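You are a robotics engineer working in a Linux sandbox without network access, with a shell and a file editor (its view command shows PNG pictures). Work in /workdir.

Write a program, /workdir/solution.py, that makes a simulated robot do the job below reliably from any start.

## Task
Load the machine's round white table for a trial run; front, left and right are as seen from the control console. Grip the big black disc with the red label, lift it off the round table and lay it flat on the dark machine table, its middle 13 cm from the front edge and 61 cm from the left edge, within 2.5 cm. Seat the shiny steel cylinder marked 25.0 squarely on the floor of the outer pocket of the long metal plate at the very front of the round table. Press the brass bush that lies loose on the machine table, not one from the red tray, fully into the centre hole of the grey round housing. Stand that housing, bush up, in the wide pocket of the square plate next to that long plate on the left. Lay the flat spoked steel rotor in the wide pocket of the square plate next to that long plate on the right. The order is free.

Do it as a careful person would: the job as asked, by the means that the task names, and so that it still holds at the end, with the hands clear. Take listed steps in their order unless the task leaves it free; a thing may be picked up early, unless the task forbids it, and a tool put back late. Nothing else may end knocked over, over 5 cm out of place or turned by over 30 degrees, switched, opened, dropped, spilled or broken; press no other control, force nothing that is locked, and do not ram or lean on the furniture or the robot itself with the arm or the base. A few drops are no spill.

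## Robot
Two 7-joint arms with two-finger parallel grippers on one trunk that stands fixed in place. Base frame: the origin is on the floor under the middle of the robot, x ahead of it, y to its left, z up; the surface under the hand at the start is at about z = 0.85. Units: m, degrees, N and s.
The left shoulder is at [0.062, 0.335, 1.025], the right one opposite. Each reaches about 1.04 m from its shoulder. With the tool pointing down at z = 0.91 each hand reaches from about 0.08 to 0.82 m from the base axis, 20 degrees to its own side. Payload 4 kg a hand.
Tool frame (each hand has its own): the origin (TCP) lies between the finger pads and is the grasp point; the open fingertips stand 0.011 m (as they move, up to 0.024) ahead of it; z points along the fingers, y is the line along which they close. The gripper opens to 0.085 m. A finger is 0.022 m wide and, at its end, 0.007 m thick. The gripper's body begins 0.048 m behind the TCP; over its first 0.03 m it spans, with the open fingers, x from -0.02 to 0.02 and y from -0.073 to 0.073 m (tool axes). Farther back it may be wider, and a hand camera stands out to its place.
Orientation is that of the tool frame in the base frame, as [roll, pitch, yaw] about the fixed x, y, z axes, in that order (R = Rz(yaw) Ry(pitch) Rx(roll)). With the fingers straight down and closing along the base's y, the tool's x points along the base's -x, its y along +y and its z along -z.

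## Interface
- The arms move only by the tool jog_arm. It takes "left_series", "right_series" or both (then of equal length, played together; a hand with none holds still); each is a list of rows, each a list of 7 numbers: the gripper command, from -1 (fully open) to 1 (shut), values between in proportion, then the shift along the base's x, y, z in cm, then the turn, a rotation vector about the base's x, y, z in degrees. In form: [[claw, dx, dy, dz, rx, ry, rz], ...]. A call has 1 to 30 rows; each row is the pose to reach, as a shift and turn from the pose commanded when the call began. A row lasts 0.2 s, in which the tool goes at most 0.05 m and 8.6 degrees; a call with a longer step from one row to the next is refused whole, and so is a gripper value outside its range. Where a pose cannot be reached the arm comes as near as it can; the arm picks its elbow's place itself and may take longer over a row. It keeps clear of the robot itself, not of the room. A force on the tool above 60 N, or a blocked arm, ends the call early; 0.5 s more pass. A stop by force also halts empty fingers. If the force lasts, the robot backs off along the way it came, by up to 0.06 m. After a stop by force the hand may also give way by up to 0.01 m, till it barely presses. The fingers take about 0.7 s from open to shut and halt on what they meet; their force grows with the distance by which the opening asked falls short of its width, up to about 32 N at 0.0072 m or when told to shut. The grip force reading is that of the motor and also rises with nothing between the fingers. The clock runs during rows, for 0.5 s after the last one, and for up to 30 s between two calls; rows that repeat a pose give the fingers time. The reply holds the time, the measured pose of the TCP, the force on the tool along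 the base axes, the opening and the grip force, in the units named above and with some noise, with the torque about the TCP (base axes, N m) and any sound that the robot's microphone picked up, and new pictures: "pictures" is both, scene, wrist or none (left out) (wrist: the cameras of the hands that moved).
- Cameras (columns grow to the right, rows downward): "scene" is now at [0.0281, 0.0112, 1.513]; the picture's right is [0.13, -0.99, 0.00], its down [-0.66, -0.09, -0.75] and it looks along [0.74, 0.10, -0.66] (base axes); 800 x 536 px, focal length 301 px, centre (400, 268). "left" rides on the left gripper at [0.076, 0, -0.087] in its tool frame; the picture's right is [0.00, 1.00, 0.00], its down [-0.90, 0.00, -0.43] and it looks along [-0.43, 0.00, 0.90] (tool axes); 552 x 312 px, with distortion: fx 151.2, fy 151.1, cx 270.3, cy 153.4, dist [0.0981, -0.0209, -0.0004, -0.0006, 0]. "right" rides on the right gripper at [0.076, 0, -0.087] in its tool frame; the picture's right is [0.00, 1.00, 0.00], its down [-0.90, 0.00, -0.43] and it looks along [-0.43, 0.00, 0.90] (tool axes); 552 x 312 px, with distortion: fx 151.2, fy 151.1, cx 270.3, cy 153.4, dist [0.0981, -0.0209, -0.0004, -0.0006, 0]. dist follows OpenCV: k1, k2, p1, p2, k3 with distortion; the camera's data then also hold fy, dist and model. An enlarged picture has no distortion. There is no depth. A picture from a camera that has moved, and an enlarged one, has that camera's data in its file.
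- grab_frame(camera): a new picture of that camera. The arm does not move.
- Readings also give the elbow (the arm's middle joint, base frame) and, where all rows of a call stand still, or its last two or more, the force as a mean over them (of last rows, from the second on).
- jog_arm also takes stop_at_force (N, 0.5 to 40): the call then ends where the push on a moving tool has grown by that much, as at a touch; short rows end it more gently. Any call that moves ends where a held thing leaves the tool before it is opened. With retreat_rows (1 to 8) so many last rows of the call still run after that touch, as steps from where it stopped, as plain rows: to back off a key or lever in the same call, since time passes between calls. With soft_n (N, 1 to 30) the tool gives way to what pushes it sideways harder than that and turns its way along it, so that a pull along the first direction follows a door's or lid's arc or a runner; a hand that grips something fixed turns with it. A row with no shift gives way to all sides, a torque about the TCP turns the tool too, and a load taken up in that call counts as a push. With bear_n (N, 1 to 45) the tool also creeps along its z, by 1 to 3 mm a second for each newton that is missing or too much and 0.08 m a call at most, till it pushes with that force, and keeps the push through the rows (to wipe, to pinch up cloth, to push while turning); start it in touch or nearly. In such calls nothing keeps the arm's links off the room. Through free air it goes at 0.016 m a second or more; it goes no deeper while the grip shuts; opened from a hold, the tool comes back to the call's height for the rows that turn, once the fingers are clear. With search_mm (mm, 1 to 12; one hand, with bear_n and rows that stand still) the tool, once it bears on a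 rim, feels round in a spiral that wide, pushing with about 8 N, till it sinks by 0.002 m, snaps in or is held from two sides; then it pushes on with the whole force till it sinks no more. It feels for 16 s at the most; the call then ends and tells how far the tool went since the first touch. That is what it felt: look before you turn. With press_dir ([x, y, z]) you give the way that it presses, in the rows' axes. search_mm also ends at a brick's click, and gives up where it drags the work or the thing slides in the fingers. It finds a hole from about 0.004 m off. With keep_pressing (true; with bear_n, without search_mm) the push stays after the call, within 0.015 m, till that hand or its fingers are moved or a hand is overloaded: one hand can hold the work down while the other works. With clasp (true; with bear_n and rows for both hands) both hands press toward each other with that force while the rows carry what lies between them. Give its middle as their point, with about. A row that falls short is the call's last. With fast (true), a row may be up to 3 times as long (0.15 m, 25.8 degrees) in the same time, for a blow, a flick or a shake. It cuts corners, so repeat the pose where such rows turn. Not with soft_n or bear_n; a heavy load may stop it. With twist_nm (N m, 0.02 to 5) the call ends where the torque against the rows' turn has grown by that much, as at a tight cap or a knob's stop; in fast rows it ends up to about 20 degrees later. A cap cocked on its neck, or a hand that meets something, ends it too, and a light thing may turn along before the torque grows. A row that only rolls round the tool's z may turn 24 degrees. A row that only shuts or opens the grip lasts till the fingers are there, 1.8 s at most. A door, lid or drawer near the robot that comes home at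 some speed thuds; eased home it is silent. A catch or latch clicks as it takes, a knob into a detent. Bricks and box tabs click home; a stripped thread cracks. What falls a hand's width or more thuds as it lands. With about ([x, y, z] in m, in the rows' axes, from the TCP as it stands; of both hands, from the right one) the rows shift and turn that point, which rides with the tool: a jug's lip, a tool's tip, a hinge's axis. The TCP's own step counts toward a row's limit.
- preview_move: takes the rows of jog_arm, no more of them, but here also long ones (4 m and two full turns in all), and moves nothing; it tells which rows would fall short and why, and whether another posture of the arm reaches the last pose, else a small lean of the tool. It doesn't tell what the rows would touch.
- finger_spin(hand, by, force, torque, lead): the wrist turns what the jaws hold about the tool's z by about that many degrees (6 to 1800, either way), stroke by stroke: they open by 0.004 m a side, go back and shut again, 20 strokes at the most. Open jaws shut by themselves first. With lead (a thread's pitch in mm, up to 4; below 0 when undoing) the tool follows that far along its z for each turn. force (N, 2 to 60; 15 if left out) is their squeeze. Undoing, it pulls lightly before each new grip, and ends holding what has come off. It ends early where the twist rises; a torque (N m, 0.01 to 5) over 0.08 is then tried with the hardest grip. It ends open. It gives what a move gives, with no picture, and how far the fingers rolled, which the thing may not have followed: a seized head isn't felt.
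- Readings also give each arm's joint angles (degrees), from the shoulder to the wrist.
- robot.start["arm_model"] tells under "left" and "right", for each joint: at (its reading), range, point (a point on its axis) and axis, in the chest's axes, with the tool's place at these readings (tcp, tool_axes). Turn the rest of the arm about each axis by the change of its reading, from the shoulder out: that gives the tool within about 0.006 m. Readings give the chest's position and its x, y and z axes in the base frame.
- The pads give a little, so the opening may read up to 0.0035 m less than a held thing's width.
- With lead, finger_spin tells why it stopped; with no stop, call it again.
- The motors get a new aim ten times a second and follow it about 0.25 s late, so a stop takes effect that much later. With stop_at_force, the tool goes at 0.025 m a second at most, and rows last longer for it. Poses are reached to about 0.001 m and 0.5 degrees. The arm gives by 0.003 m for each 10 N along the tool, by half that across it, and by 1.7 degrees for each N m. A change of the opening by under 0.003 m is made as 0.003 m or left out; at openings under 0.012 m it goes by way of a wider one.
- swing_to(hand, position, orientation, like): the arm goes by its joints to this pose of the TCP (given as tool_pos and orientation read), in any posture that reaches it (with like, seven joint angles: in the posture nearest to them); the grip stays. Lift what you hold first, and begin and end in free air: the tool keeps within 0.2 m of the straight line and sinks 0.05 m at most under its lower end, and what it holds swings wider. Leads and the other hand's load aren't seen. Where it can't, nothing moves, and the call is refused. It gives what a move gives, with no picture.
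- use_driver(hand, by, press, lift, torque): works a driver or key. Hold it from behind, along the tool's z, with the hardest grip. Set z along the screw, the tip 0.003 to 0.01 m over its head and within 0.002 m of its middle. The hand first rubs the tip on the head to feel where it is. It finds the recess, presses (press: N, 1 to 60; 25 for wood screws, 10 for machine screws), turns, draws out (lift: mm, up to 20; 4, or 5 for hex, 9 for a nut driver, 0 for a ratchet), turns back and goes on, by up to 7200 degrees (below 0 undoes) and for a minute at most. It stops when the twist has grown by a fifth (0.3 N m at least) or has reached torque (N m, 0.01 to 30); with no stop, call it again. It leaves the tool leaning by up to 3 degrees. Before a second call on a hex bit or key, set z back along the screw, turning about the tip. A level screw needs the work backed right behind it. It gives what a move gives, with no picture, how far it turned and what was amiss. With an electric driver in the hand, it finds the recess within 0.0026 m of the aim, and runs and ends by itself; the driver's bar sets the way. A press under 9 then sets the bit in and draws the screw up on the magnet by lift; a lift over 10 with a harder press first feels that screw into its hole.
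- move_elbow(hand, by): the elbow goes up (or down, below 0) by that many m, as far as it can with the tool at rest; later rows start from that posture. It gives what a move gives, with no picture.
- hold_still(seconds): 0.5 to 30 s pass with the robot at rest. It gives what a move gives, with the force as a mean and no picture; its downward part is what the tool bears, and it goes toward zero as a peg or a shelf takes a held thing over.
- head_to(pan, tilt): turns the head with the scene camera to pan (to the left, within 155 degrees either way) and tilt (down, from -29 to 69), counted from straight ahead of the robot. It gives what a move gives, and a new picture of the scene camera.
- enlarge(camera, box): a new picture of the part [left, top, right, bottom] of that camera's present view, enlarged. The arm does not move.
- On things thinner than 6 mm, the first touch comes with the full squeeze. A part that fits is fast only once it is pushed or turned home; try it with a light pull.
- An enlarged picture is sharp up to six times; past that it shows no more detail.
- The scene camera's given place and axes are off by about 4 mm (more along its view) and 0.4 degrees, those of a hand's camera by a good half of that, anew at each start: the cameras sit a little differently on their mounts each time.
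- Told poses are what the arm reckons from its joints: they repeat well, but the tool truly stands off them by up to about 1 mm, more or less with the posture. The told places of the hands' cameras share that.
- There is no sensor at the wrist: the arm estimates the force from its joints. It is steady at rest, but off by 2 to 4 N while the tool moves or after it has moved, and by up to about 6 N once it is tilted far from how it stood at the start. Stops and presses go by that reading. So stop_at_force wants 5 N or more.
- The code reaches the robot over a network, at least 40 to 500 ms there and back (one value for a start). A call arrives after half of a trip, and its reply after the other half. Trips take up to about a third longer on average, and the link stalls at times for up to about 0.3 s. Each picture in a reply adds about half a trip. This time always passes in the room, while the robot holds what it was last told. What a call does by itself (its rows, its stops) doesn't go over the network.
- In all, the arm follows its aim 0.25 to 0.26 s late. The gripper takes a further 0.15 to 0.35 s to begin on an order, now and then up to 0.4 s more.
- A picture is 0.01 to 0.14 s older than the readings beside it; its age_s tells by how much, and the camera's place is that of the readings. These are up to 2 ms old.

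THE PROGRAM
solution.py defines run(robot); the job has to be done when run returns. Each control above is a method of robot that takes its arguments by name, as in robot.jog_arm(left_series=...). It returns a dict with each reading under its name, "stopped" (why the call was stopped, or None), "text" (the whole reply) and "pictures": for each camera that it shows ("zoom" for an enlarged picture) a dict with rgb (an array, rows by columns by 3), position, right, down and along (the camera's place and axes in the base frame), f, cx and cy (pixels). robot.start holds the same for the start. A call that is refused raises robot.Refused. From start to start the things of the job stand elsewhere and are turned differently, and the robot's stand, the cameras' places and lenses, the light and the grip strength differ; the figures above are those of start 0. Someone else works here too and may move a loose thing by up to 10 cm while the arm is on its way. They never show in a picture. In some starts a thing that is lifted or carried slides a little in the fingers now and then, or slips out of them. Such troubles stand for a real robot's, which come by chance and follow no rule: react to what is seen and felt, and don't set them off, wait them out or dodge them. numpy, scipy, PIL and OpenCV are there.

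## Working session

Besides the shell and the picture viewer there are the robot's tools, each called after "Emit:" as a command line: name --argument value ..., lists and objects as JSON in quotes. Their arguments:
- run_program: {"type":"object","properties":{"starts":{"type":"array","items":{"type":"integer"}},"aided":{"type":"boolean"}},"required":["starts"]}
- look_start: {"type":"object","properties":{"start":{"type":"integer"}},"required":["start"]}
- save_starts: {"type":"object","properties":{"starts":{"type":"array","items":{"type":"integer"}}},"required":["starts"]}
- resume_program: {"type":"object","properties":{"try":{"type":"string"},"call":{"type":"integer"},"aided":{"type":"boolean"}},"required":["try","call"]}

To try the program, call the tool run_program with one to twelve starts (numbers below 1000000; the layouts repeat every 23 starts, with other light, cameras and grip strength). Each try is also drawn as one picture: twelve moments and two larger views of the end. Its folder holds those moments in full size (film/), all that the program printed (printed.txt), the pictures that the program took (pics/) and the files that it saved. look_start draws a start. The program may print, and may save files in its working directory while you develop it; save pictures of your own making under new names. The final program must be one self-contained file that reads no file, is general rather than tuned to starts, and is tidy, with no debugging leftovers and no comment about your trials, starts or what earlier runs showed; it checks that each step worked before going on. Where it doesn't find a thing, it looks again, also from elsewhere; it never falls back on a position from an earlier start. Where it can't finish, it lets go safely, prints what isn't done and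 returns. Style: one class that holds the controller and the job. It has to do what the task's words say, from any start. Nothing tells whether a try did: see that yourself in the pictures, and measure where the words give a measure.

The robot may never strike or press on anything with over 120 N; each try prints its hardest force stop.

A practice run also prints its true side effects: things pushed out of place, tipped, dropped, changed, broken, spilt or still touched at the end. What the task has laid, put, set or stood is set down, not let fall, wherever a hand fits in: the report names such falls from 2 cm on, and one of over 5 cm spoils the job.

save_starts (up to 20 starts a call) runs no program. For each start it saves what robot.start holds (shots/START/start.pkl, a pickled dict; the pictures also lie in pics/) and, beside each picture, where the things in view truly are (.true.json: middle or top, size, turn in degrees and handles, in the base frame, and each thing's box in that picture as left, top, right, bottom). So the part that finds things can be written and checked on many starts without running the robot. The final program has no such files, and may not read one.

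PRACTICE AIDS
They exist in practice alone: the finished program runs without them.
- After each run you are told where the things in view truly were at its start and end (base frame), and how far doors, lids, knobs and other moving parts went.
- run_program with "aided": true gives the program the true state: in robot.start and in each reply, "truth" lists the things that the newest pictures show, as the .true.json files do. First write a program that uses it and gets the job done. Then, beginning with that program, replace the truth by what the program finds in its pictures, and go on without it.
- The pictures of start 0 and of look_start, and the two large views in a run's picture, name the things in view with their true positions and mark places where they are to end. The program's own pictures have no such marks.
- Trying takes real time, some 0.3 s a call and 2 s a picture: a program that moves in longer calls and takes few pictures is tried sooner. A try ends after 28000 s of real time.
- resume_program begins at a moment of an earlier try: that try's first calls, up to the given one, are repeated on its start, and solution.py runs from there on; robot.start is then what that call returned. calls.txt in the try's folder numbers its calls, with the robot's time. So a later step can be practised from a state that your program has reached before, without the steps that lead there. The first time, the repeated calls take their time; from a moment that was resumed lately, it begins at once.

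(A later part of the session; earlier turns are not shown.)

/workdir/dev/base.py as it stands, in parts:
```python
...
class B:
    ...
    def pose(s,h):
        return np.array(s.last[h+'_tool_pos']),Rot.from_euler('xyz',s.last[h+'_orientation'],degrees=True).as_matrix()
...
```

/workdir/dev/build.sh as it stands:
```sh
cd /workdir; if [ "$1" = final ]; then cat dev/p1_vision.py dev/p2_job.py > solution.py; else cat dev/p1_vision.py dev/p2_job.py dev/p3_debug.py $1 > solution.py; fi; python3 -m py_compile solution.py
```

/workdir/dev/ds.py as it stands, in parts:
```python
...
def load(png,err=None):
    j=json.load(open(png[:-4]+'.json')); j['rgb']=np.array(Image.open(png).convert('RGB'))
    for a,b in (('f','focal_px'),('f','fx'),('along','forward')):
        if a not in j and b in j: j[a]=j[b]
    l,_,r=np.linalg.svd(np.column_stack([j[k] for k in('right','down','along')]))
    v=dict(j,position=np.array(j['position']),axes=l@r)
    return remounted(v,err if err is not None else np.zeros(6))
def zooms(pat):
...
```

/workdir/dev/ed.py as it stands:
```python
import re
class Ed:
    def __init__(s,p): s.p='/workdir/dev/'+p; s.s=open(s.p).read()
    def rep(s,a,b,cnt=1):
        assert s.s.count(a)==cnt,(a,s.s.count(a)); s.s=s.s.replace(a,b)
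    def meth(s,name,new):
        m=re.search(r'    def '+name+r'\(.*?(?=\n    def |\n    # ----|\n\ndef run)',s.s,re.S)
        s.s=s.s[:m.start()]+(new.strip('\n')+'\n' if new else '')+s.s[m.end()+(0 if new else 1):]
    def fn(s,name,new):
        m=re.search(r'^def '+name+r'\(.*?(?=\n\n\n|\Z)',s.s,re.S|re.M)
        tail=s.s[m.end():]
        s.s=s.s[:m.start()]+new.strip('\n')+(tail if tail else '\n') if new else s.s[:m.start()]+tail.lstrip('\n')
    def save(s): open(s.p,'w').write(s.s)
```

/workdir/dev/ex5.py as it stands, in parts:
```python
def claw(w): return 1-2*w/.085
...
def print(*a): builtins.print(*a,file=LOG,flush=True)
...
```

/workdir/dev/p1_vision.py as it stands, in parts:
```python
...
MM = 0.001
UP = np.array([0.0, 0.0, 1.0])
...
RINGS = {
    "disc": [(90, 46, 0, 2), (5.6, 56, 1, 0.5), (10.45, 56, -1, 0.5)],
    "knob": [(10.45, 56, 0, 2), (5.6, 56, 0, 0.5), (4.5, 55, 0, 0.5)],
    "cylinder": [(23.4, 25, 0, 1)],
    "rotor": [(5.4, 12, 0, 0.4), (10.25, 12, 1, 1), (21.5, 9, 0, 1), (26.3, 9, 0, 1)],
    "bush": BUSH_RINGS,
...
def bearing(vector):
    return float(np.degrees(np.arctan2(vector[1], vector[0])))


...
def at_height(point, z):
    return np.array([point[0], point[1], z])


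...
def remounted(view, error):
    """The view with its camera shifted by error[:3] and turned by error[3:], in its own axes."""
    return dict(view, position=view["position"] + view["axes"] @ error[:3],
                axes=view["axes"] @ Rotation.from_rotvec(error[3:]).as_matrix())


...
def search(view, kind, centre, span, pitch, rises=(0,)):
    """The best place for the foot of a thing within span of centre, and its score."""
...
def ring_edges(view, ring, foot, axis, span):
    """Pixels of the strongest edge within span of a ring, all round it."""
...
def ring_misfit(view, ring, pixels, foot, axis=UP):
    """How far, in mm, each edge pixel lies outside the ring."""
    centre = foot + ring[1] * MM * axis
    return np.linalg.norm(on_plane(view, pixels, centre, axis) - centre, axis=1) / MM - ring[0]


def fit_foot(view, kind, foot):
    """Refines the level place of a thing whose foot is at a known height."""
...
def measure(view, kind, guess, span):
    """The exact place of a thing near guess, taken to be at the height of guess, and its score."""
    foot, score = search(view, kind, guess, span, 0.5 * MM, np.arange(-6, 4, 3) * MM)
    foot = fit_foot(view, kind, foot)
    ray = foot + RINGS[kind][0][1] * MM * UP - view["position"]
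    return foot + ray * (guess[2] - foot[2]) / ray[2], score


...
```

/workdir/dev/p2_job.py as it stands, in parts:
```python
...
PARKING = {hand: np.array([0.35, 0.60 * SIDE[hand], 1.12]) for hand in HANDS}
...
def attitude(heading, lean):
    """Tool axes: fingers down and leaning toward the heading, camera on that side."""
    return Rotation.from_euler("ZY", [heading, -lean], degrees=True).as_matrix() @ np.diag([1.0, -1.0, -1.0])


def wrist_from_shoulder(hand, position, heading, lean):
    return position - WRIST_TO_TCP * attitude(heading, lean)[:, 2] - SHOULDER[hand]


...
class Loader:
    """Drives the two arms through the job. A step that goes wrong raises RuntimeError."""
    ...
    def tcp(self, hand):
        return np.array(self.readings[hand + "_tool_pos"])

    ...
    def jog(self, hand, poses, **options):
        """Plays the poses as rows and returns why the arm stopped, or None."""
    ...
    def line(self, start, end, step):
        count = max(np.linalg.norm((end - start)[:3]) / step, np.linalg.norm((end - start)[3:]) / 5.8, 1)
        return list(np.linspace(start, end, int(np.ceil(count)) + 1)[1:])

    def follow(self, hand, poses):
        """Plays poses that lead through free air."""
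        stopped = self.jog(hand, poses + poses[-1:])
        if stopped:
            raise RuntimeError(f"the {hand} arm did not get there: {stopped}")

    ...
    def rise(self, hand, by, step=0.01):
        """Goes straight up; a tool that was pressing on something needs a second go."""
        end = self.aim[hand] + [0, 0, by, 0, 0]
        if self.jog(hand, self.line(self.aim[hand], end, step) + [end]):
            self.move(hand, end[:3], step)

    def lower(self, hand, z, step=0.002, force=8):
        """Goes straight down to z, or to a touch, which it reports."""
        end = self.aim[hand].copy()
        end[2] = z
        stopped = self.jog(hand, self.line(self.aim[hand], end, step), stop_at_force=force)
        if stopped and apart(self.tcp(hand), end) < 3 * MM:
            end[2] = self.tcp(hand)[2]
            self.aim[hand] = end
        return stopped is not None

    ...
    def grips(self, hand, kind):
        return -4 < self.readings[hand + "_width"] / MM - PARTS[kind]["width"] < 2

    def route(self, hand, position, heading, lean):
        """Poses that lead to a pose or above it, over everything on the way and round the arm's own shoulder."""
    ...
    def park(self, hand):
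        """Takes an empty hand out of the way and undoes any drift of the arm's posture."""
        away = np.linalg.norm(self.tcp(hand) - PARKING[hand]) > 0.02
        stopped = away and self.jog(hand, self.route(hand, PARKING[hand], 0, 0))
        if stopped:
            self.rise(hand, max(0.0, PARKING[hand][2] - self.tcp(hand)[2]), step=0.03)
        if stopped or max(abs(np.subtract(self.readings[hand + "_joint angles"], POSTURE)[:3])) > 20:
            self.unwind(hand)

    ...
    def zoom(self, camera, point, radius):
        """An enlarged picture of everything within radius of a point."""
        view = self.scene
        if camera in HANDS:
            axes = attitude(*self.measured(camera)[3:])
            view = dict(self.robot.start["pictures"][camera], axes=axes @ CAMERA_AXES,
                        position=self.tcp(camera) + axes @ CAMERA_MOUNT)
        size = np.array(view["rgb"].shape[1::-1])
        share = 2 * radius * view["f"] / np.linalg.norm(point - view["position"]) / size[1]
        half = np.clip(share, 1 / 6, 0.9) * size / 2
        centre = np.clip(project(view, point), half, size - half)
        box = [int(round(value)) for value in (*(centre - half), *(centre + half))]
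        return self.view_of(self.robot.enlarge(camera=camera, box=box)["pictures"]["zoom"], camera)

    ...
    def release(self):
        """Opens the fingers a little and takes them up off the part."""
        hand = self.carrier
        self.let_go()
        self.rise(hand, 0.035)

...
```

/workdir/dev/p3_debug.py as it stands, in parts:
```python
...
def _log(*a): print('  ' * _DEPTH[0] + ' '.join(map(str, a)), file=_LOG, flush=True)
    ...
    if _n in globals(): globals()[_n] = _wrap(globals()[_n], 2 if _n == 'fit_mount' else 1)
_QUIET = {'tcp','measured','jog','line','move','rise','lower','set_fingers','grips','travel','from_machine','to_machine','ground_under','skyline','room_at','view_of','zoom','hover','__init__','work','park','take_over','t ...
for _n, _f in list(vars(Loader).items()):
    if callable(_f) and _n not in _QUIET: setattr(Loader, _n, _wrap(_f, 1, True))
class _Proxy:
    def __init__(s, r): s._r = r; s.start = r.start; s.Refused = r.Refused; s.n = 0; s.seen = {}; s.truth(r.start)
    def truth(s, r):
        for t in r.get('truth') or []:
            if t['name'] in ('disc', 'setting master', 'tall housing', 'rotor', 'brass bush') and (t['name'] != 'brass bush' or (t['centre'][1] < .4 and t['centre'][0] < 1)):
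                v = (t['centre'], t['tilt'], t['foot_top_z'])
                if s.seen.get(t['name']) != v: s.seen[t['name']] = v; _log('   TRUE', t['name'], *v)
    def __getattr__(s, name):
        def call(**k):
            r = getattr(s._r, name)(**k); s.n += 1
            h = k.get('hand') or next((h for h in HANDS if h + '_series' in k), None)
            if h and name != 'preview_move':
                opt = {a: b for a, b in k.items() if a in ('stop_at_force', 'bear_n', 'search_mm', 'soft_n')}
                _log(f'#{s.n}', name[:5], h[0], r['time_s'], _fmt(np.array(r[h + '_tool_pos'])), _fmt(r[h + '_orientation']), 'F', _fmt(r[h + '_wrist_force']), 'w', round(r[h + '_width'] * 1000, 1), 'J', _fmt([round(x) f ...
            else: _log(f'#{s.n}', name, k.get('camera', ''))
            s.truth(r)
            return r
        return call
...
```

```bash
cd /workdir; sed -n 350,376p runs/020_start21*/log.txt | grep -v "enlarge\|= fit_foot\|> sight\|= search" | sed 's/^ *//; s/jog_a //; s/stop_at_force/saf/' | cut -c1-190; echo ...;  sed -n 455,474p runs/020_start21*/log.txt | grep -v "enlarge\|= fit_foot\|> sight\|= search" | sed 's/^ *//; s/jog_a //; s/stop_at_force/saf/' | cut -c1-190; grep -h "first housing nest" -r runs/020_start21*/*.txt | head -3 | cut -c1-200; ls runs/020_start21*
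```

```text
#119 r 253.9 [636.0 -28.3 1012.1] (180,-11.8,-21.3) F (0.9,0.5,-4.5) w 47.6 J (39,45,18,47,-4,81,-48)  
TRUE setting master [0.636, -0.028, 0.991] 0 [0.978, 1.003]
TRUE setting master [0.636, -0.028, 0.99] 0 [0.978, 1.003]
= sight right outer pocket [686.7 -48.4 930.0] -> [680.2 -49.1 930.0]
> insert [680.2 -49.1 938.7]
> move_over [680.2 -49.1 938.7]
TRUE setting master [0.636, -0.028, 0.991] 0 [0.979, 1.004]
= sight right cylinder [636.4 -28.4 978.6] -> [637.9 -29.2 978.6]
#122 r 256.5 [678.0 -48.8 1011.6] (180,-11.8,-21.3) F (0.1,0.1,-4.1) w 47.6 J (33,50,17,37,-5,86,-45)  
TRUE setting master [0.679, -0.049, 0.991] 0 [0.978, 1.003]
#123 r 258.9 [678.3 -48.3 979.4] (180,-11.8,-21.2) F (0.1,0.3,-4) w 47.6 J (34,50,17,43,-4,80,-45) {'saf': 8} 
TRUE setting master [0.679, -0.048, 0.958] 0 [0.946, 0.971]
#124 r 262.5 [679.2 -48.4 972.7] (-180,-11.8,-21.3) F (0.5,0.5,-2.9) w 47.6 J (34,50,17,44,-4,79,-45) {'saf': 8} stopped in row 14 (right hand): the force on the tool changed by as much as w
TRUE setting master [0.679, -0.048, 0.952] 0 [0.939, 0.964]
#125 r 264.3 [679.2 -48.4 972.6] (-179.9,-12.1,-21.3) F (1.3,0.5,5.6) w 47.6 J (34,50,17,44,-4,78,-45) {'bear_n': 9} 
TRUE setting master [0.679, -0.048, 0.951] 0 [0.939, 0.964]
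#126 r 270.1 [681.9 -50.7 971.8] (-178.9,-12.7,-21.1) F (2,1.2,-2.9) w 47.6 J (34,49,16,46,-4,76,-44) {'bear_n': 12, 'search_mm': 3} stopped in row 4 (right hand): it sank and bears again, o
TRUE setting master [0.682, -0.05, 0.951] 8 [0.934, 0.967]
!! insert RuntimeError('the cylinder does not go in')
...
= sight right outer pocket [680.2 -49.1 930.0] -> [679.8 -48.7 930.0]
> insert [679.8 -48.7 938.7]
> move_over [679.8 -48.7 938.7]
= sight right cylinder [628.5 -29.4 978.8] -> [631.8 -30.1 978.8]
#155 r 330.3 [675.1 -48.5 1012.2] (-178.8,-11.9,-21.6) F (-1.3,-0.5,-3.3) w 47.6 J (36,49,24,40,-10,84,-42)  
TRUE setting master [0.677, -0.049, 0.991] 0 [0.979, 1.004]
#156 r 332.8 [675.1 -48.2 980.4] (-178.8,-11.9,-21.6) F (0.9,-0.6,-3.3) w 47.6 J (36,49,23,46,-10,78,-42) {'saf': 8} 
TRUE setting master [0.677, -0.048, 0.959] 0 [0.947, 0.972]
#157 r 336.6 [675.8 -48.5 972.8] (-178.8,-11.8,-21.6) F (0.1,0.2,-1.8) w 47.6 J (36,49,23,47,-10,77,-42) {'saf': 8} stopped in row 16 (right hand): the force on the tool changed by as much a
TRUE setting master [0.678, -0.049, 0.951] 0 [0.939, 0.964]
#158 r 338.5 [675.9 -48.5 972.8] (-178.8,-11.9,-21.6) F (-0.7,-0.1,5.2) w 47.6 J (37,49,23,47,-10,77,-42) {'bear_n': 9} 
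#159 r 348.6 [685.9 -46.1 972.6] (-179,-12.1,-20.9) F (-0.8,2.3,1.9) w 47.6 J (36,51,23,43,-10,78,-42) {'bear_n': 12, 'search_mm': 3} 
TRUE setting master [0.688, -0.046, 0.952] 0 [0.939, 0.964]
!! insert RuntimeError('the cylinder does not go in')
calls.txt
film
film.png
log.txt
pics
printed.txt
solution.py
```

```bash
cd /workdir; grep "TRUE setting master" runs/020_start21*/log.txt | tail -1; grep "outer pocket" runs/020_start21*/log.txt | cut -c1-150 | grep "= search\|= sight"; grep "fit_mount" runs/020_start21*/log.txt | cut -c1-200; for r in runs/020_start*; do echo $r; grep "= sight right outer pocket\|= sight left outer pocket" $r/log.txt | head -1; grep "TRUE setting master" $r/log.txt | tail -1; done; grep -n "outer pocket" -A3 dev/p1_vision.py | head -20
```

```text
       TRUE setting master [0.682, -0.05, 0.942] 0 [0.93, 0.955]
    = search outer pocket [686.7 -48.4 930.0] 0.025 -> ([680.2 -48.9 924.0],0.9293)
  = sight right outer pocket [686.7 -48.4 930.0] -> [680.2 -49.1 930.0]
    = search outer pocket [680.2 -49.1 930.0] 0.025 -> ([680.2 -48.6 924.0],0.9316)
  = sight right outer pocket [680.2 -49.1 930.0] -> [679.8 -48.7 930.0]
    = search outer pocket [679.8 -48.7 930.0] 0.025 -> ([679.8 -48.7 924.0],0.929)
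  = sight right outer pocket [679.8 -48.7 930.0] -> [679.7 -48.9 930.0]
    = search outer pocket [679.7 -48.9 930.0] 0.025 -> ([680.2 -48.4 924.0],0.926)
  = sight right outer pocket [679.7 -48.9 930.0] -> [679.9 -48.8 930.0]
    = fit_mount (6.1,22.5,1,1.5) [340.2 -38.8 850.0] -> ((0.0003701,-0.0006839,0.004538,0.006955,-0.0009,0.002052),[340.9 -40.1 848.9],0.1592)
    = fit_mount (6.1,22.5,1,1.5) [337.8 -38.5 850.0] -> ((0.003635,-0.000328,0.003114,0.0004262,-0.003033,-0.001216),[340.1 -40.5 848.0],0.1215)
runs/020_start17
  = sight right outer pocket [683.8 -52.1 930.0] -> [681.7 -49.5 930.0]
           TRUE setting master [0.682, -0.05, 0.942] 0 [0.93, 0.955]
runs/020_start18
  = sight right outer pocket [684.8 -52.2 930.0] -> [681.5 -49.1 930.0]
           TRUE setting master [0.682, -0.05, 0.942] 0 [0.93, 0.955]
runs/020_start20
  = sight right outer pocket [683.8 -53.1 930.0] -> [681.5 -49.4 930.0]
           TRUE setting master [0.682, -0.05, 0.942] 0 [0.93, 0.955]
runs/020_start21
  = sight right outer pocket [686.7 -48.4 930.0] -> [680.2 -49.1 930.0]
       TRUE setting master [0.682, -0.05, 0.942] 0 [0.93, 0.955]
runs/020_start22
  = sight right outer pocket [632.8 -100.2 930.0] -> [632.4 -100.6 930.0]
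       TRUE setting master [0.632, -0.1, 0.942] 0 [0.93, 0.955]
runs/020_start37
  = sight right outer pocket [634.8 -100.2 930.0] -> [630.8 -100.2 930.0]
       TRUE setting master [0.632, -0.1, 0.942] 0 [0.93, 0.955]
30:    "outer pocket": [(9.2, 0, 1, 2), (24.5, 8.3, 0, 1)],
31-    "wide pocket": [(34.5, 8.3, 0, 2), (34.3, 0, 0, 1), (18.6, 0, 0, 0.5), (11.6, 0, 0, 0.5)],
32-    "round table": [(350, 0, -1, 1)],
33-}
```

```bash
cd /workdir; grep -n "def fit_mount" -A32 dev/p1_vision.py; cat > dev/cal.py <<'E'
import glob,re,sys,numpy as np
for d in sorted(glob.glob('/workdir/runs/'+sys.argv[1])):
    try: L=open(d+'/log.txt').read().split('\n')
    except: continue
    fm=[l for l in L if '= fit_mount' in l]
    if len(fm)<2: continue
    z=re.findall(r'\[([-\d. ]+)\]',fm[-1])[-1]
    tm=[l for l in L if 'TRUE setting master' in l]
    if not tm: continue
    end=np.array(eval(re.search(r'\[.*?\]',tm[-1]).group(0)))*1000
    out=''
    cur=None;n=0
    for i,l in enumerate(L):
        if 'TRUE setting master' in l: cur=np.array(eval(re.search(r'\[.*?\]',l).group(0)))*1000
        if '= sight right outer pocket' in l and n==0:
            p=np.array(list(map(float,re.findall(r'\[([-\d. ]+)\]',l)[-1].split()))); n=1
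            out+=' pocket err %s'%np.round((p-end)[:2],1)
        elif '= sight right cylinder' in l and n==1:
            c=np.array(list(map(float,re.findall(r'\[([-\d. ]+)\]',l)[-1].split()))); n=2
            out+=' held err %s'%np.round((c-cur)[:2],1)+' tot %s'%np.round((p-end-c+cur)[:2],1)
    print(d.split('/')[-1],z,out,sum('does not go in' in l and 'insert ' in l for l in L))
E
python3 dev/cal.py '0[12][0-9]*' | tail -42
```

```text
228:def fit_mount(views, edges, ring, foot):
229-    """The camera's mounting error that makes all views of one ring agree, and the worst misfit."""
230-    spread = np.array([3 * MM, 3 * MM, 4 * MM, 0.005, 0.005, 0.005])
231-
232-    def misfits(x):
233-        return [ring_misfit(remounted(view, x[:6] * spread), ring, pixels, foot + x[6:9] * MM) - x[9]
234-                for view, pixels in zip(views, edges)]
235-
236-    def cost(x):
237-        return np.concatenate([part * 14 / np.sqrt(len(part)) for part in misfits(x)] + [x[:6], x[8:9]])
238-
239-    x = least_squares(cost, np.zeros(10)).x
240-    return x[:6] * spread, foot + x[6:9] * MM, max(np.median(abs(part)) for part in misfits(x))
241-
242-
243-def thin_edges(image):
244-    """Directions, as doubled angles, along the sharp edges of a picture; 0 elsewhere."""
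245-    tones = cv2.GaussianBlur(15 * np.sqrt(np.nan_to_num(image) + 8), (0, 0), 0.6)
246-    return np.exp(1j * np.angle(edge_field(image, False))) * (cv2.Canny(np.uint8(tones), 30, 60, L2gradient=True) > 0)
247-
248-
249-def sketch(pieces, axis, eye, pad, pitch):
250-    """A drawing of a part on the level plane through its middle, as seen from eye, counted from there."""
251-    canvas = np.zeros((2 * pad + 1, 2 * pad + 1, 3), np.uint8)
252-    abreast = eye @ axis / MM
253-    for index, (radius, low, high) in enumerate(sorted(pieces, key=lambda piece: -abs(np.mean(piece[1:]) - abreast))):
254-        rays = np.array([(end * axis + radius * spokes(36, axis)) * MM for end in (low, high)]) - eye
255-        rims = eye - rays * eye[2] / rays[..., 2:]
256-        rims = np.ascontiguousarray(16 * (pad + rims[..., 1::-1] / pitch), np.int32)
257-        shade = 255 * (index % 2)
258-        cv2.fillConvexPoly(canvas, cv2.convexHull(rims.reshape(-1, 2)), (shade, 255, 0), shift=4)
259-        if not low <= abreast <= high:
260-            cv2.fillConvexPoly(canvas, rims[int(abreast > high)], (shade, 0, 255), shift=4)
010_start0 389.5 -224.6 849.5  pocket err [1.2 0.4] held err [1.5 0.5] tot [-0.3 -0.1] 0
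011_start2 364.4 -160.2 850.4  pocket err [ -2.8 -14.3] held err [-1.4  1.2] tot [ -1.4 -15.5] 0
011_start3 348.9 -180.9 849.6  pocket err [-0.5 -0.9] held err [ 0.7 -1.6] tot [-1.2  0.7] 0
011_start4 295.3 -113.5 850.4  pocket err [-1.   1.2] held err [1.3 0.7] tot [-2.3  0.5] 0
011_start5 254.4 -165.4 850.0  pocket err [-0.2  0.9] held err [0.  0.7] tot [-0.2  0.2] 0
011_start6 432.7 -45.9 849.7  pocket err [  0.9 -10.8] held err [ 1.9 -0.1] tot [ -1.  -10.7] 0
012_start1 247.3 -197.4 850.3  pocket err [-0.5 -0.8] held err [0. 0.] tot [-0.5 -0.8] 0
012_start19 382.2 -37.0 849.6  pocket err [ 0.  -0.3] held err [-1.1 -1.9] tot [1.1 1.6] 0
012_start4 371.2 -128.6 850.5  pocket err [0.  1.5] held err [0.5 1.5] tot [-0.5  0. ] 0
012_start6 432.8 -46.1 849.0  pocket err [0.7 0.9] held err [2.3 0.6] tot [-1.6  0.3] 0
013_start1 213.4 -145.3 850.1  0
013_start4 371.1 -128.7 850.1  0
013_start6 388.8 -6.3 849.4  0
014_start1 213.4 -145.1 849.4  pocket err [ 0.1 -0.8] held err [0.4 0.9] tot [-0.3 -1.7] 0
014_start10 314.5 -65.2 849.1  pocket err [ 1.2 -0.7] held err [2.1 1.1] tot [-0.9 -1.8] 0
014_start11 373.3 43.3 849.9  pocket err [ 0.2 -1. ] held err [-0.3 -1.2] tot [0.5 0.2] 0
014_start4 391.2 -180.5 850.0  pocket err [0.1 1.1] held err [0.2 1.4] tot [-0.1 -0.3] 0
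014_start6 432.8 -46.0 848.9  pocket err [0.6 1.4] held err [2.4 1.1] tot [-1.8  0.3] 0
014_start7 341.9 1.2 849.7  pocket err [-0.4 -0.1] held err [ 0.2 -0.1] tot [-0.6  0. ] 0
014_start8 385.3 -76.0 849.6  pocket err [ 0.5 -1.4] held err [ 1.  -1.2] tot [-0.5 -0.2] 0
014_start9 440.7 -104.9 850.1  pocket err [ 0.6 -0.2] held err [ 1.  -0.2] tot [-0.4  0. ] 0
015_start0 389.4 -224.5 849.7  0
016_start2 364.5 -160.3 850.3  0
016_start3 348.8 -180.8 849.6  0
016_start5 254.3 -165.3 849.5  0
017_start12 402.7 -30.0 850.2  pocket err [0.  1.1] held err [-1.4  2. ] tot [ 1.4 -0.9] 0
017_start13 376.1 -95.2 850.3  pocket err [-0.9  0.7] held err [-0.2  1.1] tot [-0.7 -0.4] 0
017_start14 390.8 -73.6 849.9  0
017_start15 271.9 -30.2 849.8  pocket err [-0.7  1. ] held err [-0.7  0.2] tot [0.  0.8] 0
018_start12 402.8 -30.0 850.7  pocket err [0.1 0.8] held err [-1.3  1.9] tot [ 1.4 -1.1] 0
018_start14 390.9 -73.6 849.9  pocket err [-0.3 -0.6] held err [-0.3 -1.2] tot [0.  0.6] 0
018_start15 320.7 -62.3 850.0  pocket err [-1.1  1.2] held err [-0.7  0.4] tot [-0.4  0.8] 0
018_start16 367.2 -63.5 850.4  pocket err [0.7 0.6] held err [ 0.2 -0.9] tot [0.5 1.5] 1
020_start17 306.1 1.4 849.1  pocket err [-0.3  0.5] held err [1.3 0.4] tot [-1.6  0.1] 0
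020_start18 457.4 -74.4 850.3  pocket err [-0.5  0.9] held err [0.9 0.9] tot [-1.4  0. ] 0
020_start20 282.2 -112.8 848.8  pocket err [-0.5  0.6] held err [ 4.7 -2.1] tot [-5.2  2.7] 0
020_start21 340.1 -40.5 848.0  pocket err [-1.8  0.9] held err [ 1.9 -1.2] tot [-3.7  2.1] 3
020_start22 316.5 -24.0 849.6  pocket err [ 0.4 -0.6] held err [ 1.3 -1.1] tot [-0.9  0.5] 0
020_start37 390.1 -73.4 849.9  pocket err [-1.2 -0.2] held err [ 0.2 -1.4] tot [-1.4  1.2] 0
```

```bash
cd /workdir; cat dev/ds.py | head -40; ls runs/020_start21*/pics | head -5; grep -n "calibrate right" -A14 runs/020_start21*/log.txt | cut -c1-130 | head -30
```

```text
"""offline dataset of hand-camera zooms from run logs"""
import re,glob,json,numpy as np,sys
from PIL import Image
exec(open('/workdir/dev/p1_vision.py').read()); exec(open('/workdir/dev/p2_job.py').read())
NAME={'disc':'disc','knob':'disc','cylinder':'setting master','rotor':'rotor','bush':'brass bush','housing':'tall housing','bushed housing':'tall housing'}
def load(png,err=None):
    j=json.load(open(png[:-4]+'.json')); j['rgb']=np.array(Image.open(png).convert('RGB'))
    for a,b in (('f','focal_px'),('f','fx'),('along','forward')):
        if a not in j and b in j: j[a]=j[b]
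    l,_,r=np.linalg.svd(np.column_stack([j[k] for k in('right','down','along')]))
    v=dict(j,position=np.array(j['position']),axes=l@r)
    return remounted(v,err if err is not None else np.zeros(6))
def zooms(pat):
    for d in sorted(glob.glob(f'/workdir/runs/{pat}')):
        files=sorted(glob.glob(d+'/pics/*_zoom.png'),key=lambda f:int(f.split('/')[-1].split('_')[0])); k=-1; err={}; T={}; stack=[]; cur=None; pose={}
        for l in open(d+'/log.txt'):
            m=re.search(r'TRUE ([a-z ]+) (\[.*?\]) (\d+) (\[.*?\])',l)
            if m: T[m[1]]=(np.array(eval(m[2])),int(m[3]),eval(m[4])); continue
            depth=(len(l)-len(l.lstrip()))//2
            m=re.match(r' *> (\w+)',l)
            if m: stack=stack[:depth]+[m[1]]
            m=re.search(r'#(\d+) jog_a (\w) [\d.]+ \[(.*?)\] \(.*?,(.*?),(.*?)\)',l)
            if m: pose[m[2]]=(np.array(list(map(float,m[3].split())))/1000,float(m[5]),-float(m[4]))
            m=re.search(r'#(\d+) enlarge (\w+)',l)
            if m: k+=1; cur=(int(m[1]),m[2],stack[:depth]); cam=m[2]
            m=re.search(r'= fit_mount .*-> \(\((.*?)\)',l)
            if m: err[cam]=np.array(eval(m[1]))
            m=re.search(r'= search ([a-z ]+) \[(.*?)\].*-> \(\[(.*?)\],(.*?)\)',l)
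            if m and cur and k<len(files):
                A=lambda s:np.array(list(map(float,s.split())))/1000
                yield dict(run=d.split('/')[-1],n=cur[0],cam=cur[1],stack=cur[2],model=m[1],guess=A(m[2]),found=A(m[3]),score=float(m[4]),true=T.get(NAME.get(m[1])),T=dict(T),file=files[k],err=err.get(cur[1]),pose=pose.get(cur[1][0]))
                cur=None
000_left.json
000_left.png
000_right.json
000_right.png
000_scene.json
85:  > calibrate right
86-    > locate right housing
87-      > inspect right housing [340.9 -40.1 850.0]
88-        #28 jog_a r 67.9 [309.2 -71.9 926.0] (180,-17.9,46) F (0.8,0.8,-0.2) w 85.2 J (30,6,-17,129,5,27,-5)  
89-        > sight right housing [340.9 -40.1 850.0]
90-          #29 enlarge right
91-          = search housing [340.9 -40.1 850.0] 0.03 -> ([337.4 -38.6 847.0],0.9056)
92-          = fit_foot housing [337.4 -38.6 847.0] -> [337.7 -38.5 847.0]
93-        = sight right housing [340.9 -40.1 850.0] -> [337.8 -38.5 850.0]
94-      = inspect right housing [340.9 -40.1 850.0] -> [337.8 -38.5 850.0]
95-    = locate right housing -> [337.8 -38.5 850.0]
96-    #30 jog_a r 70.3 [306.4 -70.7 1046.4] (180,-18.1,46.4) F (1.1,0.8,-0.6) w 85.2 J (28,-5,-17,114,-2,53,3)  
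97-    #31 enlarge right
98-    = search housing [337.8 -38.5 850.0] 0.015 -> ([337.8 -38.5 850.0],0.8896)
99-    = fit_foot housing [337.8 -38.5 850.0] -> [338.0 -38.7 850.0]
```

```bash
cd /workdir; sed -n 1,228p dev/p1_vision.py
```

```text
"""Loads the machine's round table: disc off, then cylinder, rotor and bushed housing in.

Every part and pocket is round, so each is modelled as a few level circles and found by
their edges: roughly with the scene camera, then closely with a hand camera whose mounting
error is measured first. Lengths are in metres unless marked MM, angles in degrees.
"""
from functools import partial

import cv2
import numpy as np
from scipy import ndimage
from scipy.optimize import least_squares
from scipy.spatial.transform import Rotation

MM = 0.001
UP = np.array([0.0, 0.0, 1.0])

# Circles seen from above: radius and height over the foot in mm, contrast (1: lighter
# outside, -1: darker outside, 0: either) and weight.
BUSH_RINGS = [(3.8, 13, 0, 1), (10.05, 13, 0, 1)]
HOUSING_RINGS = [(20.1, 22.5, 1, 0.7), (23.4, 22, 0, 1)]
RINGS = {
    "disc": [(90, 46, 0, 2), (5.6, 56, 1, 0.5), (10.45, 56, -1, 0.5)],
    "knob": [(10.45, 56, 0, 2), (5.6, 56, 0, 0.5), (4.5, 55, 0, 0.5)],
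    "cylinder": [(23.4, 25, 0, 1)],
    "rotor": [(5.4, 12, 0, 0.4), (10.25, 12, 1, 1), (21.5, 9, 0, 1), (26.3, 9, 0, 1)],
    "bush": BUSH_RINGS,
    "housing": [(6.1, 22.5, 1, 1.5), (11.9, 22.5, 0, 0.5)] + HOUSING_RINGS,
    "bushed housing": [(r, z + 16, s, w) for r, z, s, w in BUSH_RINGS] + HOUSING_RINGS,
    "outer pocket": [(9.2, 0, 1, 2), (24.5, 8.3, 0, 1)],
    "wide pocket": [(34.5, 8.3, 0, 2), (34.3, 0, 0, 1), (18.6, 0, 0, 0.5), (11.6, 0, 0, 0.5)],
    "round table": [(350, 0, -1, 1)],
}

# The parts that can overturn, in mm. Pieces: radius and both ends of each round piece from foot
# to top, counted from the part's middle. Rests: that middle's height for each tilt at which the
# part can lie. Band: two radii, and a share of edges that only the tilt "plain" stays below there.
SHAPES = {
    "bush": dict(pieces=[(3.7, -9.2, -9.2), (5.7, -9.2, -2.8), (10.2, -2.8, 2.8), (3.7, 2.8, 2.8)],
                 rests={0: 9.7, 48: 10.5, 90: 10.5, 180: 3.2}, band=(5, 7.5, 0.15), plain=0),
    "cylinder": dict(pieces=[(23.6, -11.7, 11.7)],
                     rests={0: 12.5, 90: 24}, band=(0, 11, 0.07), plain=180),
    "rotor": dict(pieces=[(10.2, -4, -4), (26.6, -4, 4), (10.2, 4, 7)],
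                  rests={0: 4.5, 90: 27, 180: 7.5}, band=(12.5, 18, 0.025), plain=180),
    "bushed housing": dict(pieces=[(6.1, -10.4, -10.4), (23.6, -10.4, 10.4), (10.2, 10.4, 16.6)],
                           rests={0: 11.2, 90: 24, 180: 18.8}, band=(9, 21, 0.04), plain=180),
}


def heading_vector(heading):
    return np.array([np.cos(np.radians(heading)), np.sin(np.radians(heading)), 0.0])


def bearing(vector):
    return float(np.degrees(np.arctan2(vector[1], vector[0])))


def apart(a, b):
    """Level distance between two points."""
    return float(np.hypot(a[0] - b[0], a[1] - b[1]))


def at_height(point, z):
    return np.array([point[0], point[1], z])


def project(view, points):
    """Pixel indices (column, row) of points given in the base frame."""
    local = (np.asarray(points) - view["position"]) @ view["axes"]
    depth = np.maximum(local[..., 2], 1e-3)
    x, y = local[..., 0] / depth, local[..., 1] / depth
    if view.get("dist") is not None:
        r2 = np.minimum(x * x + y * y, 4.0)
        stretch = 1 + view["dist"][0] * r2 + view["dist"][1] * r2 * r2
        x, y = x * stretch, y * stretch
    return np.stack([view["cx"] + view["f"] * x, view["cy"] + view["f"] * y], -1) - 0.5


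def on_plane(view, pixels, point, normal=UP):
    """Where the rays through pixels of an enlarged picture meet a plane."""
    flat = (pixels + 0.5 - [view["cx"], view["cy"]]) / view["f"]
    rays = np.column_stack([flat, np.ones(len(flat))]) @ view["axes"].T
    return view["position"] + rays * ((point - view["position"]) @ normal / (rays @ normal))[:, None]


def remounted(view, error):
    """The view with its camera shifted by error[:3] and turned by error[3:], in its own axes."""
    return dict(view, position=view["position"] + view["axes"] @ error[:3],
                axes=view["axes"] @ Rotation.from_rotvec(error[3:]).as_matrix())


def colours(view, points):
    """RGB at a two-dimensional array of points; NaN outside the picture."""
    pixels = project(view, points).astype(np.float32)
    return cv2.remap(view["rgb"].astype(np.float32), pixels, None, cv2.INTER_LINEAR,
                     borderMode=cv2.BORDER_CONSTANT, borderValue=[np.nan] * 3)


def spokes(count, axis=UP):
    """Unit vectors all round an axis."""
    first = np.cross([0.0, 1.0, 0.0], axis)
    first /= np.linalg.norm(first)
    turn = np.linspace(0, 2 * np.pi, count, endpoint=False)[:, None]
    return np.cos(turn) * first + np.sin(turn) * np.cross(axis, first)


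def level_grid(centre, steps, pitch):
    along = np.arange(-steps[0], steps[0] + 1)[:, None, None] * [pitch, 0, 0]
    across = np.arange(-steps[1], steps[1] + 1)[None, :, None] * [0, pitch, 0]
    return centre + along + across


def edge_field(image, signed):
    """Edge directions as complex numbers of size below 1; unsigned ones have a doubled angle."""
    image = cv2.GaussianBlur(np.sqrt(image + 8), (0, 0), 1.0)
    slope = np.nan_to_num(np.gradient(image, axis=0) + 1j * np.gradient(image, axis=1))
    power = (abs(slope) ** 2).mean(2)
    floor = 3 * np.median(power[power > 0]) + 1e-4 if power.any() else 1.0
    if signed:
        return slope.mean(2) / np.sqrt(power + floor)
    return (slope ** 2).mean(2) / (power + floor)


def level_picture(view, centre, steps, pitch):
    """A picture laid out on a level grid."""
    blur = 0.4 * pitch * view["f"] / np.linalg.norm(centre - view["position"])
    view = dict(view, rgb=cv2.GaussianBlur(view["rgb"].astype(np.float32), (0, 0), blur))
    return colours(view, level_grid(centre, steps, pitch))


def correlate(field, kernel):
    pad = len(kernel) // 2
    return sum(cv2.filter2D(np.float32(part(field)), -1, np.float32(part(kernel)))
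               for part in (np.real, np.imag))[pad:-pad, pad:-pad]


def ring_scores(view, rings, centre, span, pitch):
    """How well the rings fit (1 at best) with their foot at each point of a level grid."""
    steps = np.ceil(np.broadcast_to(span, 2) / pitch).astype(int)
    total = 0
    for radius, height, sign, weight in rings:
        pad = int(radius * MM / pitch) + 3
        field = edge_field(level_picture(view, centre + height * MM * UP, steps + pad, pitch), sign)
        offset = np.arange(-pad, pad + 1)[:, None] + 1j * np.arange(-pad, pad + 1)
        band = np.maximum(0, 1 - abs(abs(offset) - radius * MM / pitch))
        kernel = band / band.sum() * np.exp(1j * np.angle(offset) * (1 if sign else 2))
        total = total + weight * (sign or 1) * correlate(field, kernel)
    return level_grid(centre, steps, pitch), total / sum(ring[3] for ring in rings)


def brassiness(rgb, pitch):
    """1 where a level picture shows brass round about, 0 on greys."""
    red, green, blue = np.moveaxis(np.nan_to_num(rgb), -1, 0)
    brass = np.clip(((np.minimum(red, 1.25 * green) - blue) / (red + 20) - 0.25) / 0.15, 0, 1)
    return np.minimum(1, 2.5 * cv2.GaussianBlur(brass, (0, 0), 5 * MM / pitch))


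def lettering(rgb, pitch):
    """1 where a level picture shows dark print on a light label, 0 on holes and plain faces."""
    light = np.nan_to_num(rgb).mean(2) + 1
    paper = ndimage.maximum_filter(cv2.GaussianBlur(light, (0, 0), 0.5 * MM / pitch), int(6 * MM / pitch))
    ink = ndimage.minimum_filter(light, int(16 * MM / pitch))
    face = ndimage.uniform_filter(light, int(32 * MM / pitch))
    return np.clip((paper / face - 0.55) / 0.25, 0, 1) * np.clip((0.85 - ink / paper) / 0.15, 0, 1)


def search(view, kind, centre, span, pitch, rises=(0,)):
    """The best place for the foot of a thing within span of centre, and its score."""
    found = []
    for rise in rises:
        grid, score = ring_scores(view, RINGS[kind], centre + rise * UP, span, pitch)
        top = colours(view, grid + RINGS[kind][0][1] * MM * UP)
        if kind in ("bush", "bushed housing"):
            score *= brassiness(top, pitch)
        elif kind == "cylinder":
            score *= lettering(top, pitch)
        best = np.unravel_index(np.argmax(score), score.shape)
        found.append((grid[best], float(score[best])))
    return max(found, key=lambda item: item[1])


def ring_edges(view, ring, foot, axis, span):
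    """Pixels of the strongest edge within span of a ring, all round it."""
    radius, height, sign, _ = ring
    pitch = 0.05 * MM
    offsets = np.arange(-span - MM, span + MM, pitch)
    out = spokes(120, axis)
    centre = foot + height * MM * axis
    profile = colours(view, centre + out[:, None] * (radius * MM + offsets)[:, None])
    slope = np.nan_to_num(ndimage.gaussian_filter1d(profile, 4, axis=1, order=1))
    slope = sign * slope.mean(2) if sign else np.sqrt((slope ** 2).mean(2))
    peaks = (slope > np.roll(slope, 1, 1)) & (slope >= np.roll(slope, -1, 1)) & (abs(offsets) < span)
    strength = slope * peaks
    clear = strength.max(1) > max(0.3, 0.2 * np.percentile(strength.max(1), 75))
    return project(view, centre + out * (radius * MM + offsets[strength.argmax(1)])[:, None])[clear]


def ring_misfit(view, ring, pixels, foot, axis=UP):
    """How far, in mm, each edge pixel lies outside the ring."""
    centre = foot + ring[1] * MM * axis
    return np.linalg.norm(on_plane(view, pixels, centre, axis) - centre, axis=1) / MM - ring[0]


def fit_foot(view, kind, foot):
    """Refines the level place of a thing whose foot is at a known height."""
    rings = [ring for ring in RINGS[kind] if ring[3] >= 1]
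    for span in (1.0 * MM, 0.6 * MM):
        edges = [ring_edges(view, ring, foot, UP, span) for ring in rings]
        if sum(map(len, edges)) < 30:
            break

        def misfit(shift):
            return np.concatenate([ring[3] * ring_misfit(view, ring, pixels, foot + at_height(shift, 0) * MM)
                                   for ring, pixels in zip(rings, edges)])

        foot = foot + at_height(least_squares(misfit, [0, 0], loss="cauchy", f_scale=0.5).x, 0) * MM
    return foot


def measure(view, kind, guess, span):
    """The exact place of a thing near guess, taken to be at the height of guess, and its score."""
    foot, score = search(view, kind, guess, span, 0.5 * MM, np.arange(-6, 4, 3) * MM)
    foot = fit_foot(view, kind, foot)
    ray = foot + RINGS[kind][0][1] * MM * UP - view["position"]
    return foot + ray * (guess[2] - foot[2]) / ray[2], score


def fit_mount(views, edges, ring, foot):
```

```bash
cd /workdir; cat > dev/cal2.py <<'E'
exec(open('/workdir/dev/ds.py').read())
import collections,pickle,os
from multiprocessing import Pool
def fm(views, edges, ring, foot,wz,wd):
    spread = np.array([3 * MM, 3 * MM, 4 * MM, 0.005, 0.005, 0.005])
    def misfits(x):
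        return [ring_misfit(remounted(view, x[:6] * spread), ring, pixels, foot + x[6:9] * MM) - x[9] for view, pixels in zip(views, edges)]
    def cost(x):
        return np.concatenate([part * wd / np.sqrt(len(part)) for part in misfits(x)] + [x[:6], wz*x[8:9]])
    x = least_squares(cost, np.zeros(10)).x
    return x[:6] * spread
VAR=[(1,14),(3,14),(6,14),(20,14),(3,7),(6,7),(3,4)]
def one(d):
    try: Z=list(zooms(d))
    except Exception as e: return None
    cal=[z for z in Z if z['cam']=='right' and z['stack'][-1:]==['calibrate']][-6:]
    if len(cal)<6: return None
    views=[load(z['file']) for z in cal]; hole=RINGS['housing'][0]
    edges=[ring_edges(v,hole,fit_foot(v,'housing',z['found']),UP,.8*MM) for v,z in zip(views,cal)]
    errs=[fm(views,edges,hole,cal[0]['guess'],*v) for v in VAR]
    out={}
    end=Z[-1]['T'].get('setting master')
    for i,z in enumerate(Z[:-1]):
        n=Z[i+1]
        if z['cam']!='right' or 'move_over' not in n['stack']: continue
        if z['model']=='outer pocket' and 'cyl' not in out and abs(end[0][2]-.942)<.001: key='cyl'; tp=end[0]
        elif z['model']=='housing' and 'bush' not in out: key='bush'; tp=z['true'][0]
        else: continue
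        r=[]
        for e in errs:
            p=measure(load(z['file'],e),z['model'],at_height(z['found'],z['guess'][2]),.004)[0]; c=measure(load(n['file'],e),n['model'],n['guess'],.01)[0]
            r.append(((p-tp)-(c-n['true'][0]))[:2]*1000)
        out[key]=np.array(r)
    return d,out
if __name__=='__main__':
    ds=[d.split('/')[-1] for d in sorted(glob.glob('/workdir/runs/0[12][0-9]*'))]
    R=[r for r in Pool(8).map(one,ds) if r]
    for key in('cyl','bush'):
        A=np.array([o[key] for d,o in R if key in o]); N=np.linalg.norm(A,axis=2)
        print(key,len(A))
        for i,v in enumerate(VAR): print(v,'mean',A[:,i].mean(0).round(2),'rms',np.sqrt((N[:,i]**2).mean()).round(2),'top',np.sort(N[:,i])[-4:].round(1))
        print([(d,np.linalg.norm(o[key],axis=1).round(1).tolist()) for d,o in R if key in o and np.linalg.norm(o[key],axis=1).max()>2.5])
E
time python3 dev/cal2.py 2>&1 | tail -22
```

```text
cyl 24
(1, 14) mean [-0.66  0.23] rms 1.95 top [1.9 1.9 4.3 6. ]
(3, 14) mean [-0.33  0.13] rms 1.46 top [1.6 2.1 2.4 4.8]
(6, 14) mean [-0.14  0.07] rms 1.37 top [1.8 1.9 2.5 4. ]
(20, 14) mean [-0.03  0.06] rms 1.46 top [2.2 2.5 2.6 3.7]
(3, 7) mean [-0.19  0.04] rms 1.31 top [1.3 1.8 2.7 4. ]
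(6, 7) mean [-0.14  0.02] rms 1.32 top [1.7 2.1 2.6 3.7]
(3, 4) mean [-0.2   0.04] rms 1.28 top [1.4 2.  2.9 3.6]
[('012_start19', [1.9, 2.4, 2.5, 2.6, 2.7, 2.6, 2.9]), ('014_start6', [1.9, 1.0, 1.9, 2.5, 0.8, 1.7, 0.5]), ('020_start20', [6.0, 4.8, 4.0, 3.7, 4.0, 3.7, 3.6]), ('020_start21', [4.3, 2.1, 1.0, 1.0, 1.1, 0.8, 1.1])]
bush 31
(1, 14) mean [ 0.08 -0.13] rms 0.89 top [1.1 1.2 2.3 2.6]
(3, 14) mean [ 0.16 -0.1 ] rms 0.75 top [0.9 1.  1.1 2.4]
(6, 14) mean [ 0.23 -0.09] rms 0.79 top [1.  1.1 1.1 2.5]
(20, 14) mean [ 0.24 -0.08] rms 0.81 top [1.  1.1 1.1 2.5]
(3, 7) mean [ 0.2  -0.12] rms 0.82 top [0.9 1.1 1.1 2.7]
(6, 7) mean [ 0.2  -0.11] rms 0.81 top [1.  1.1 1.1 2.7]
(3, 4) mean [ 0.22 -0.13] rms 0.83 top [0.9 1.1 1.2 2.8]
[('013_start4', [2.3, 2.4, 2.5, 2.5, 2.7, 2.7, 2.8]), ('020_start21', [2.6, 0.6, 0.5, 0.4, 0.6, 0.5, 0.6])]
real	1m0.534s
user	1m43.256s
sys	0m14.467s
```

```bash
cd /workdir/dev; cat > e1.py <<'E'
from ed import Ed
e=Ed('p1_vision.py')
e.rep("[part * 14 / np.sqrt(len(part)) for part in misfits(x)] + [x[:6], x[8:9]]","[part * 7 / np.sqrt(len(part)) for part in misfits(x)] + [x[:6], 3 * x[8:9]]",1)
e.save()
e=Ed('p2_job.py')
e.rep('''def wrist_from_shoulder(''','''def step_to(pose, position, axes):
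    """The shift in cm and the turn that lead from a position and tool axes to a pose."""
    turn = Rotation.from_matrix(attitude(*pose[3:]) @ axes.T)
    return np.array([*100 * (pose[:3] - position), *turn.as_rotvec(degrees=True)])


def wrist_from_shoulder(''',1)
e.meth('measured','''    def axes(self, hand):
        return Rotation.from_euler("xyz", self.readings[hand + "_orientation"], degrees=True).as_matrix()

    def measured(self, hand):
        """The pose as x, y, z, heading and lean."""
        axes = self.axes(hand)
        return np.array([*self.tcp(hand), bearing([-axes[1, 1], axes[0, 1]]), bearing([-axes[2, 2], axes[2, 0]])])

    def play(self, hand, steps, **options):
        rows = [[float(self.claw[hand]), *step.tolist()] for step in steps]
        self.readings = self.robot.jog_arm(**{hand + "_series": rows}, **options)
        return self.readings["stopped"]

    def arrives(self, hand, pose, free):
        """Whether the tool comes to rest at a pose. In free air, a small miss is made good."""
        for share in (0, 1) if free else (0,):
            miss = step_to(pose, self.tcp(hand), self.axes(hand))
            if 1 < max(np.linalg.norm(miss[:3]) / 0.22, np.linalg.norm(miss[3:])) < 8:
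                self.play(hand, [share * miss] * 2)
        return np.linalg.norm(self.tcp(hand) - pose[:3]) < 5 * MM
''')
e.meth('jog','''    def jog(self, hand, poses, free=False, **options):
        """Plays the poses as rows and returns why the arm stopped, or None."""
        for first in range(0, len(poses), 30):
            start, batch = self.aim[hand], poses[first:first + 30]
            stopped = self.play(hand, [step_to(pose, start[:3], attitude(*start[3:])) for pose in batch], **options)
            if not stopped and "bear_n" not in options and not self.arrives(hand, batch[-1], free):
                stopped = "it fell short"
            self.aim[hand] = self.measured(hand) if stopped or "bear_n" in options else batch[-1]
            if hand == self.carrier and not self.grips(hand, self.held):
                kind = self.held
                self.release()
                raise RuntimeError(f"the {kind} slipped out of the fingers")
            if stopped:
                return stopped
        return None
''')
e.rep("stopped = self.jog(hand, poses + poses[-1:])","stopped = self.jog(hand, poses + poses[-1:], free=True)",1)
e.rep("if self.jog(hand, self.line(self.aim[hand], end, step) + [end]):","if self.jog(hand, self.line(self.aim[hand], end, step) + [end], free=True):",1)
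e.rep("self.jog(hand, self.route(hand, PARKING[hand], 0, 0))","self.jog(hand, self.route(hand, PARKING[hand], 0, 0), free=True)",1)
e.rep('''            axes = attitude(*self.measured(camera)[3:])
''','''            axes = self.axes(camera)
''',1)
e.save()
e=Ed('p3_debug.py')
e.rep("_QUIET = {'tcp',","_QUIET = {'axes','play','arrives','tcp',",1)
e.rep("class _Proxy:","""_arr = Loader.arrives
def _arrives(s, hand, pose, free):
    m = step_to(pose, s.tcp(hand), s.axes(hand)); t = s.readings['time_s']
    r = _arr(s, hand, pose, free)
    m2 = step_to(pose, s.tcp(hand), s.axes(hand))
    if s.readings['time_s'] != t: _log('MISS', free, s.held, np.round(m * [10, 10, 10, 1, 1, 1], 1), np.round(m2 * [10, 10, 10, 1, 1, 1], 1))
    return r
Loader.arrives = _arrives
class _Proxy:""",1)
e.rep("[1:])[:110])","[1:])[:260])",1)
e.save()
E
python3 e1.py; cd ..; sh dev/build.sh
```

```text
(no output)
```

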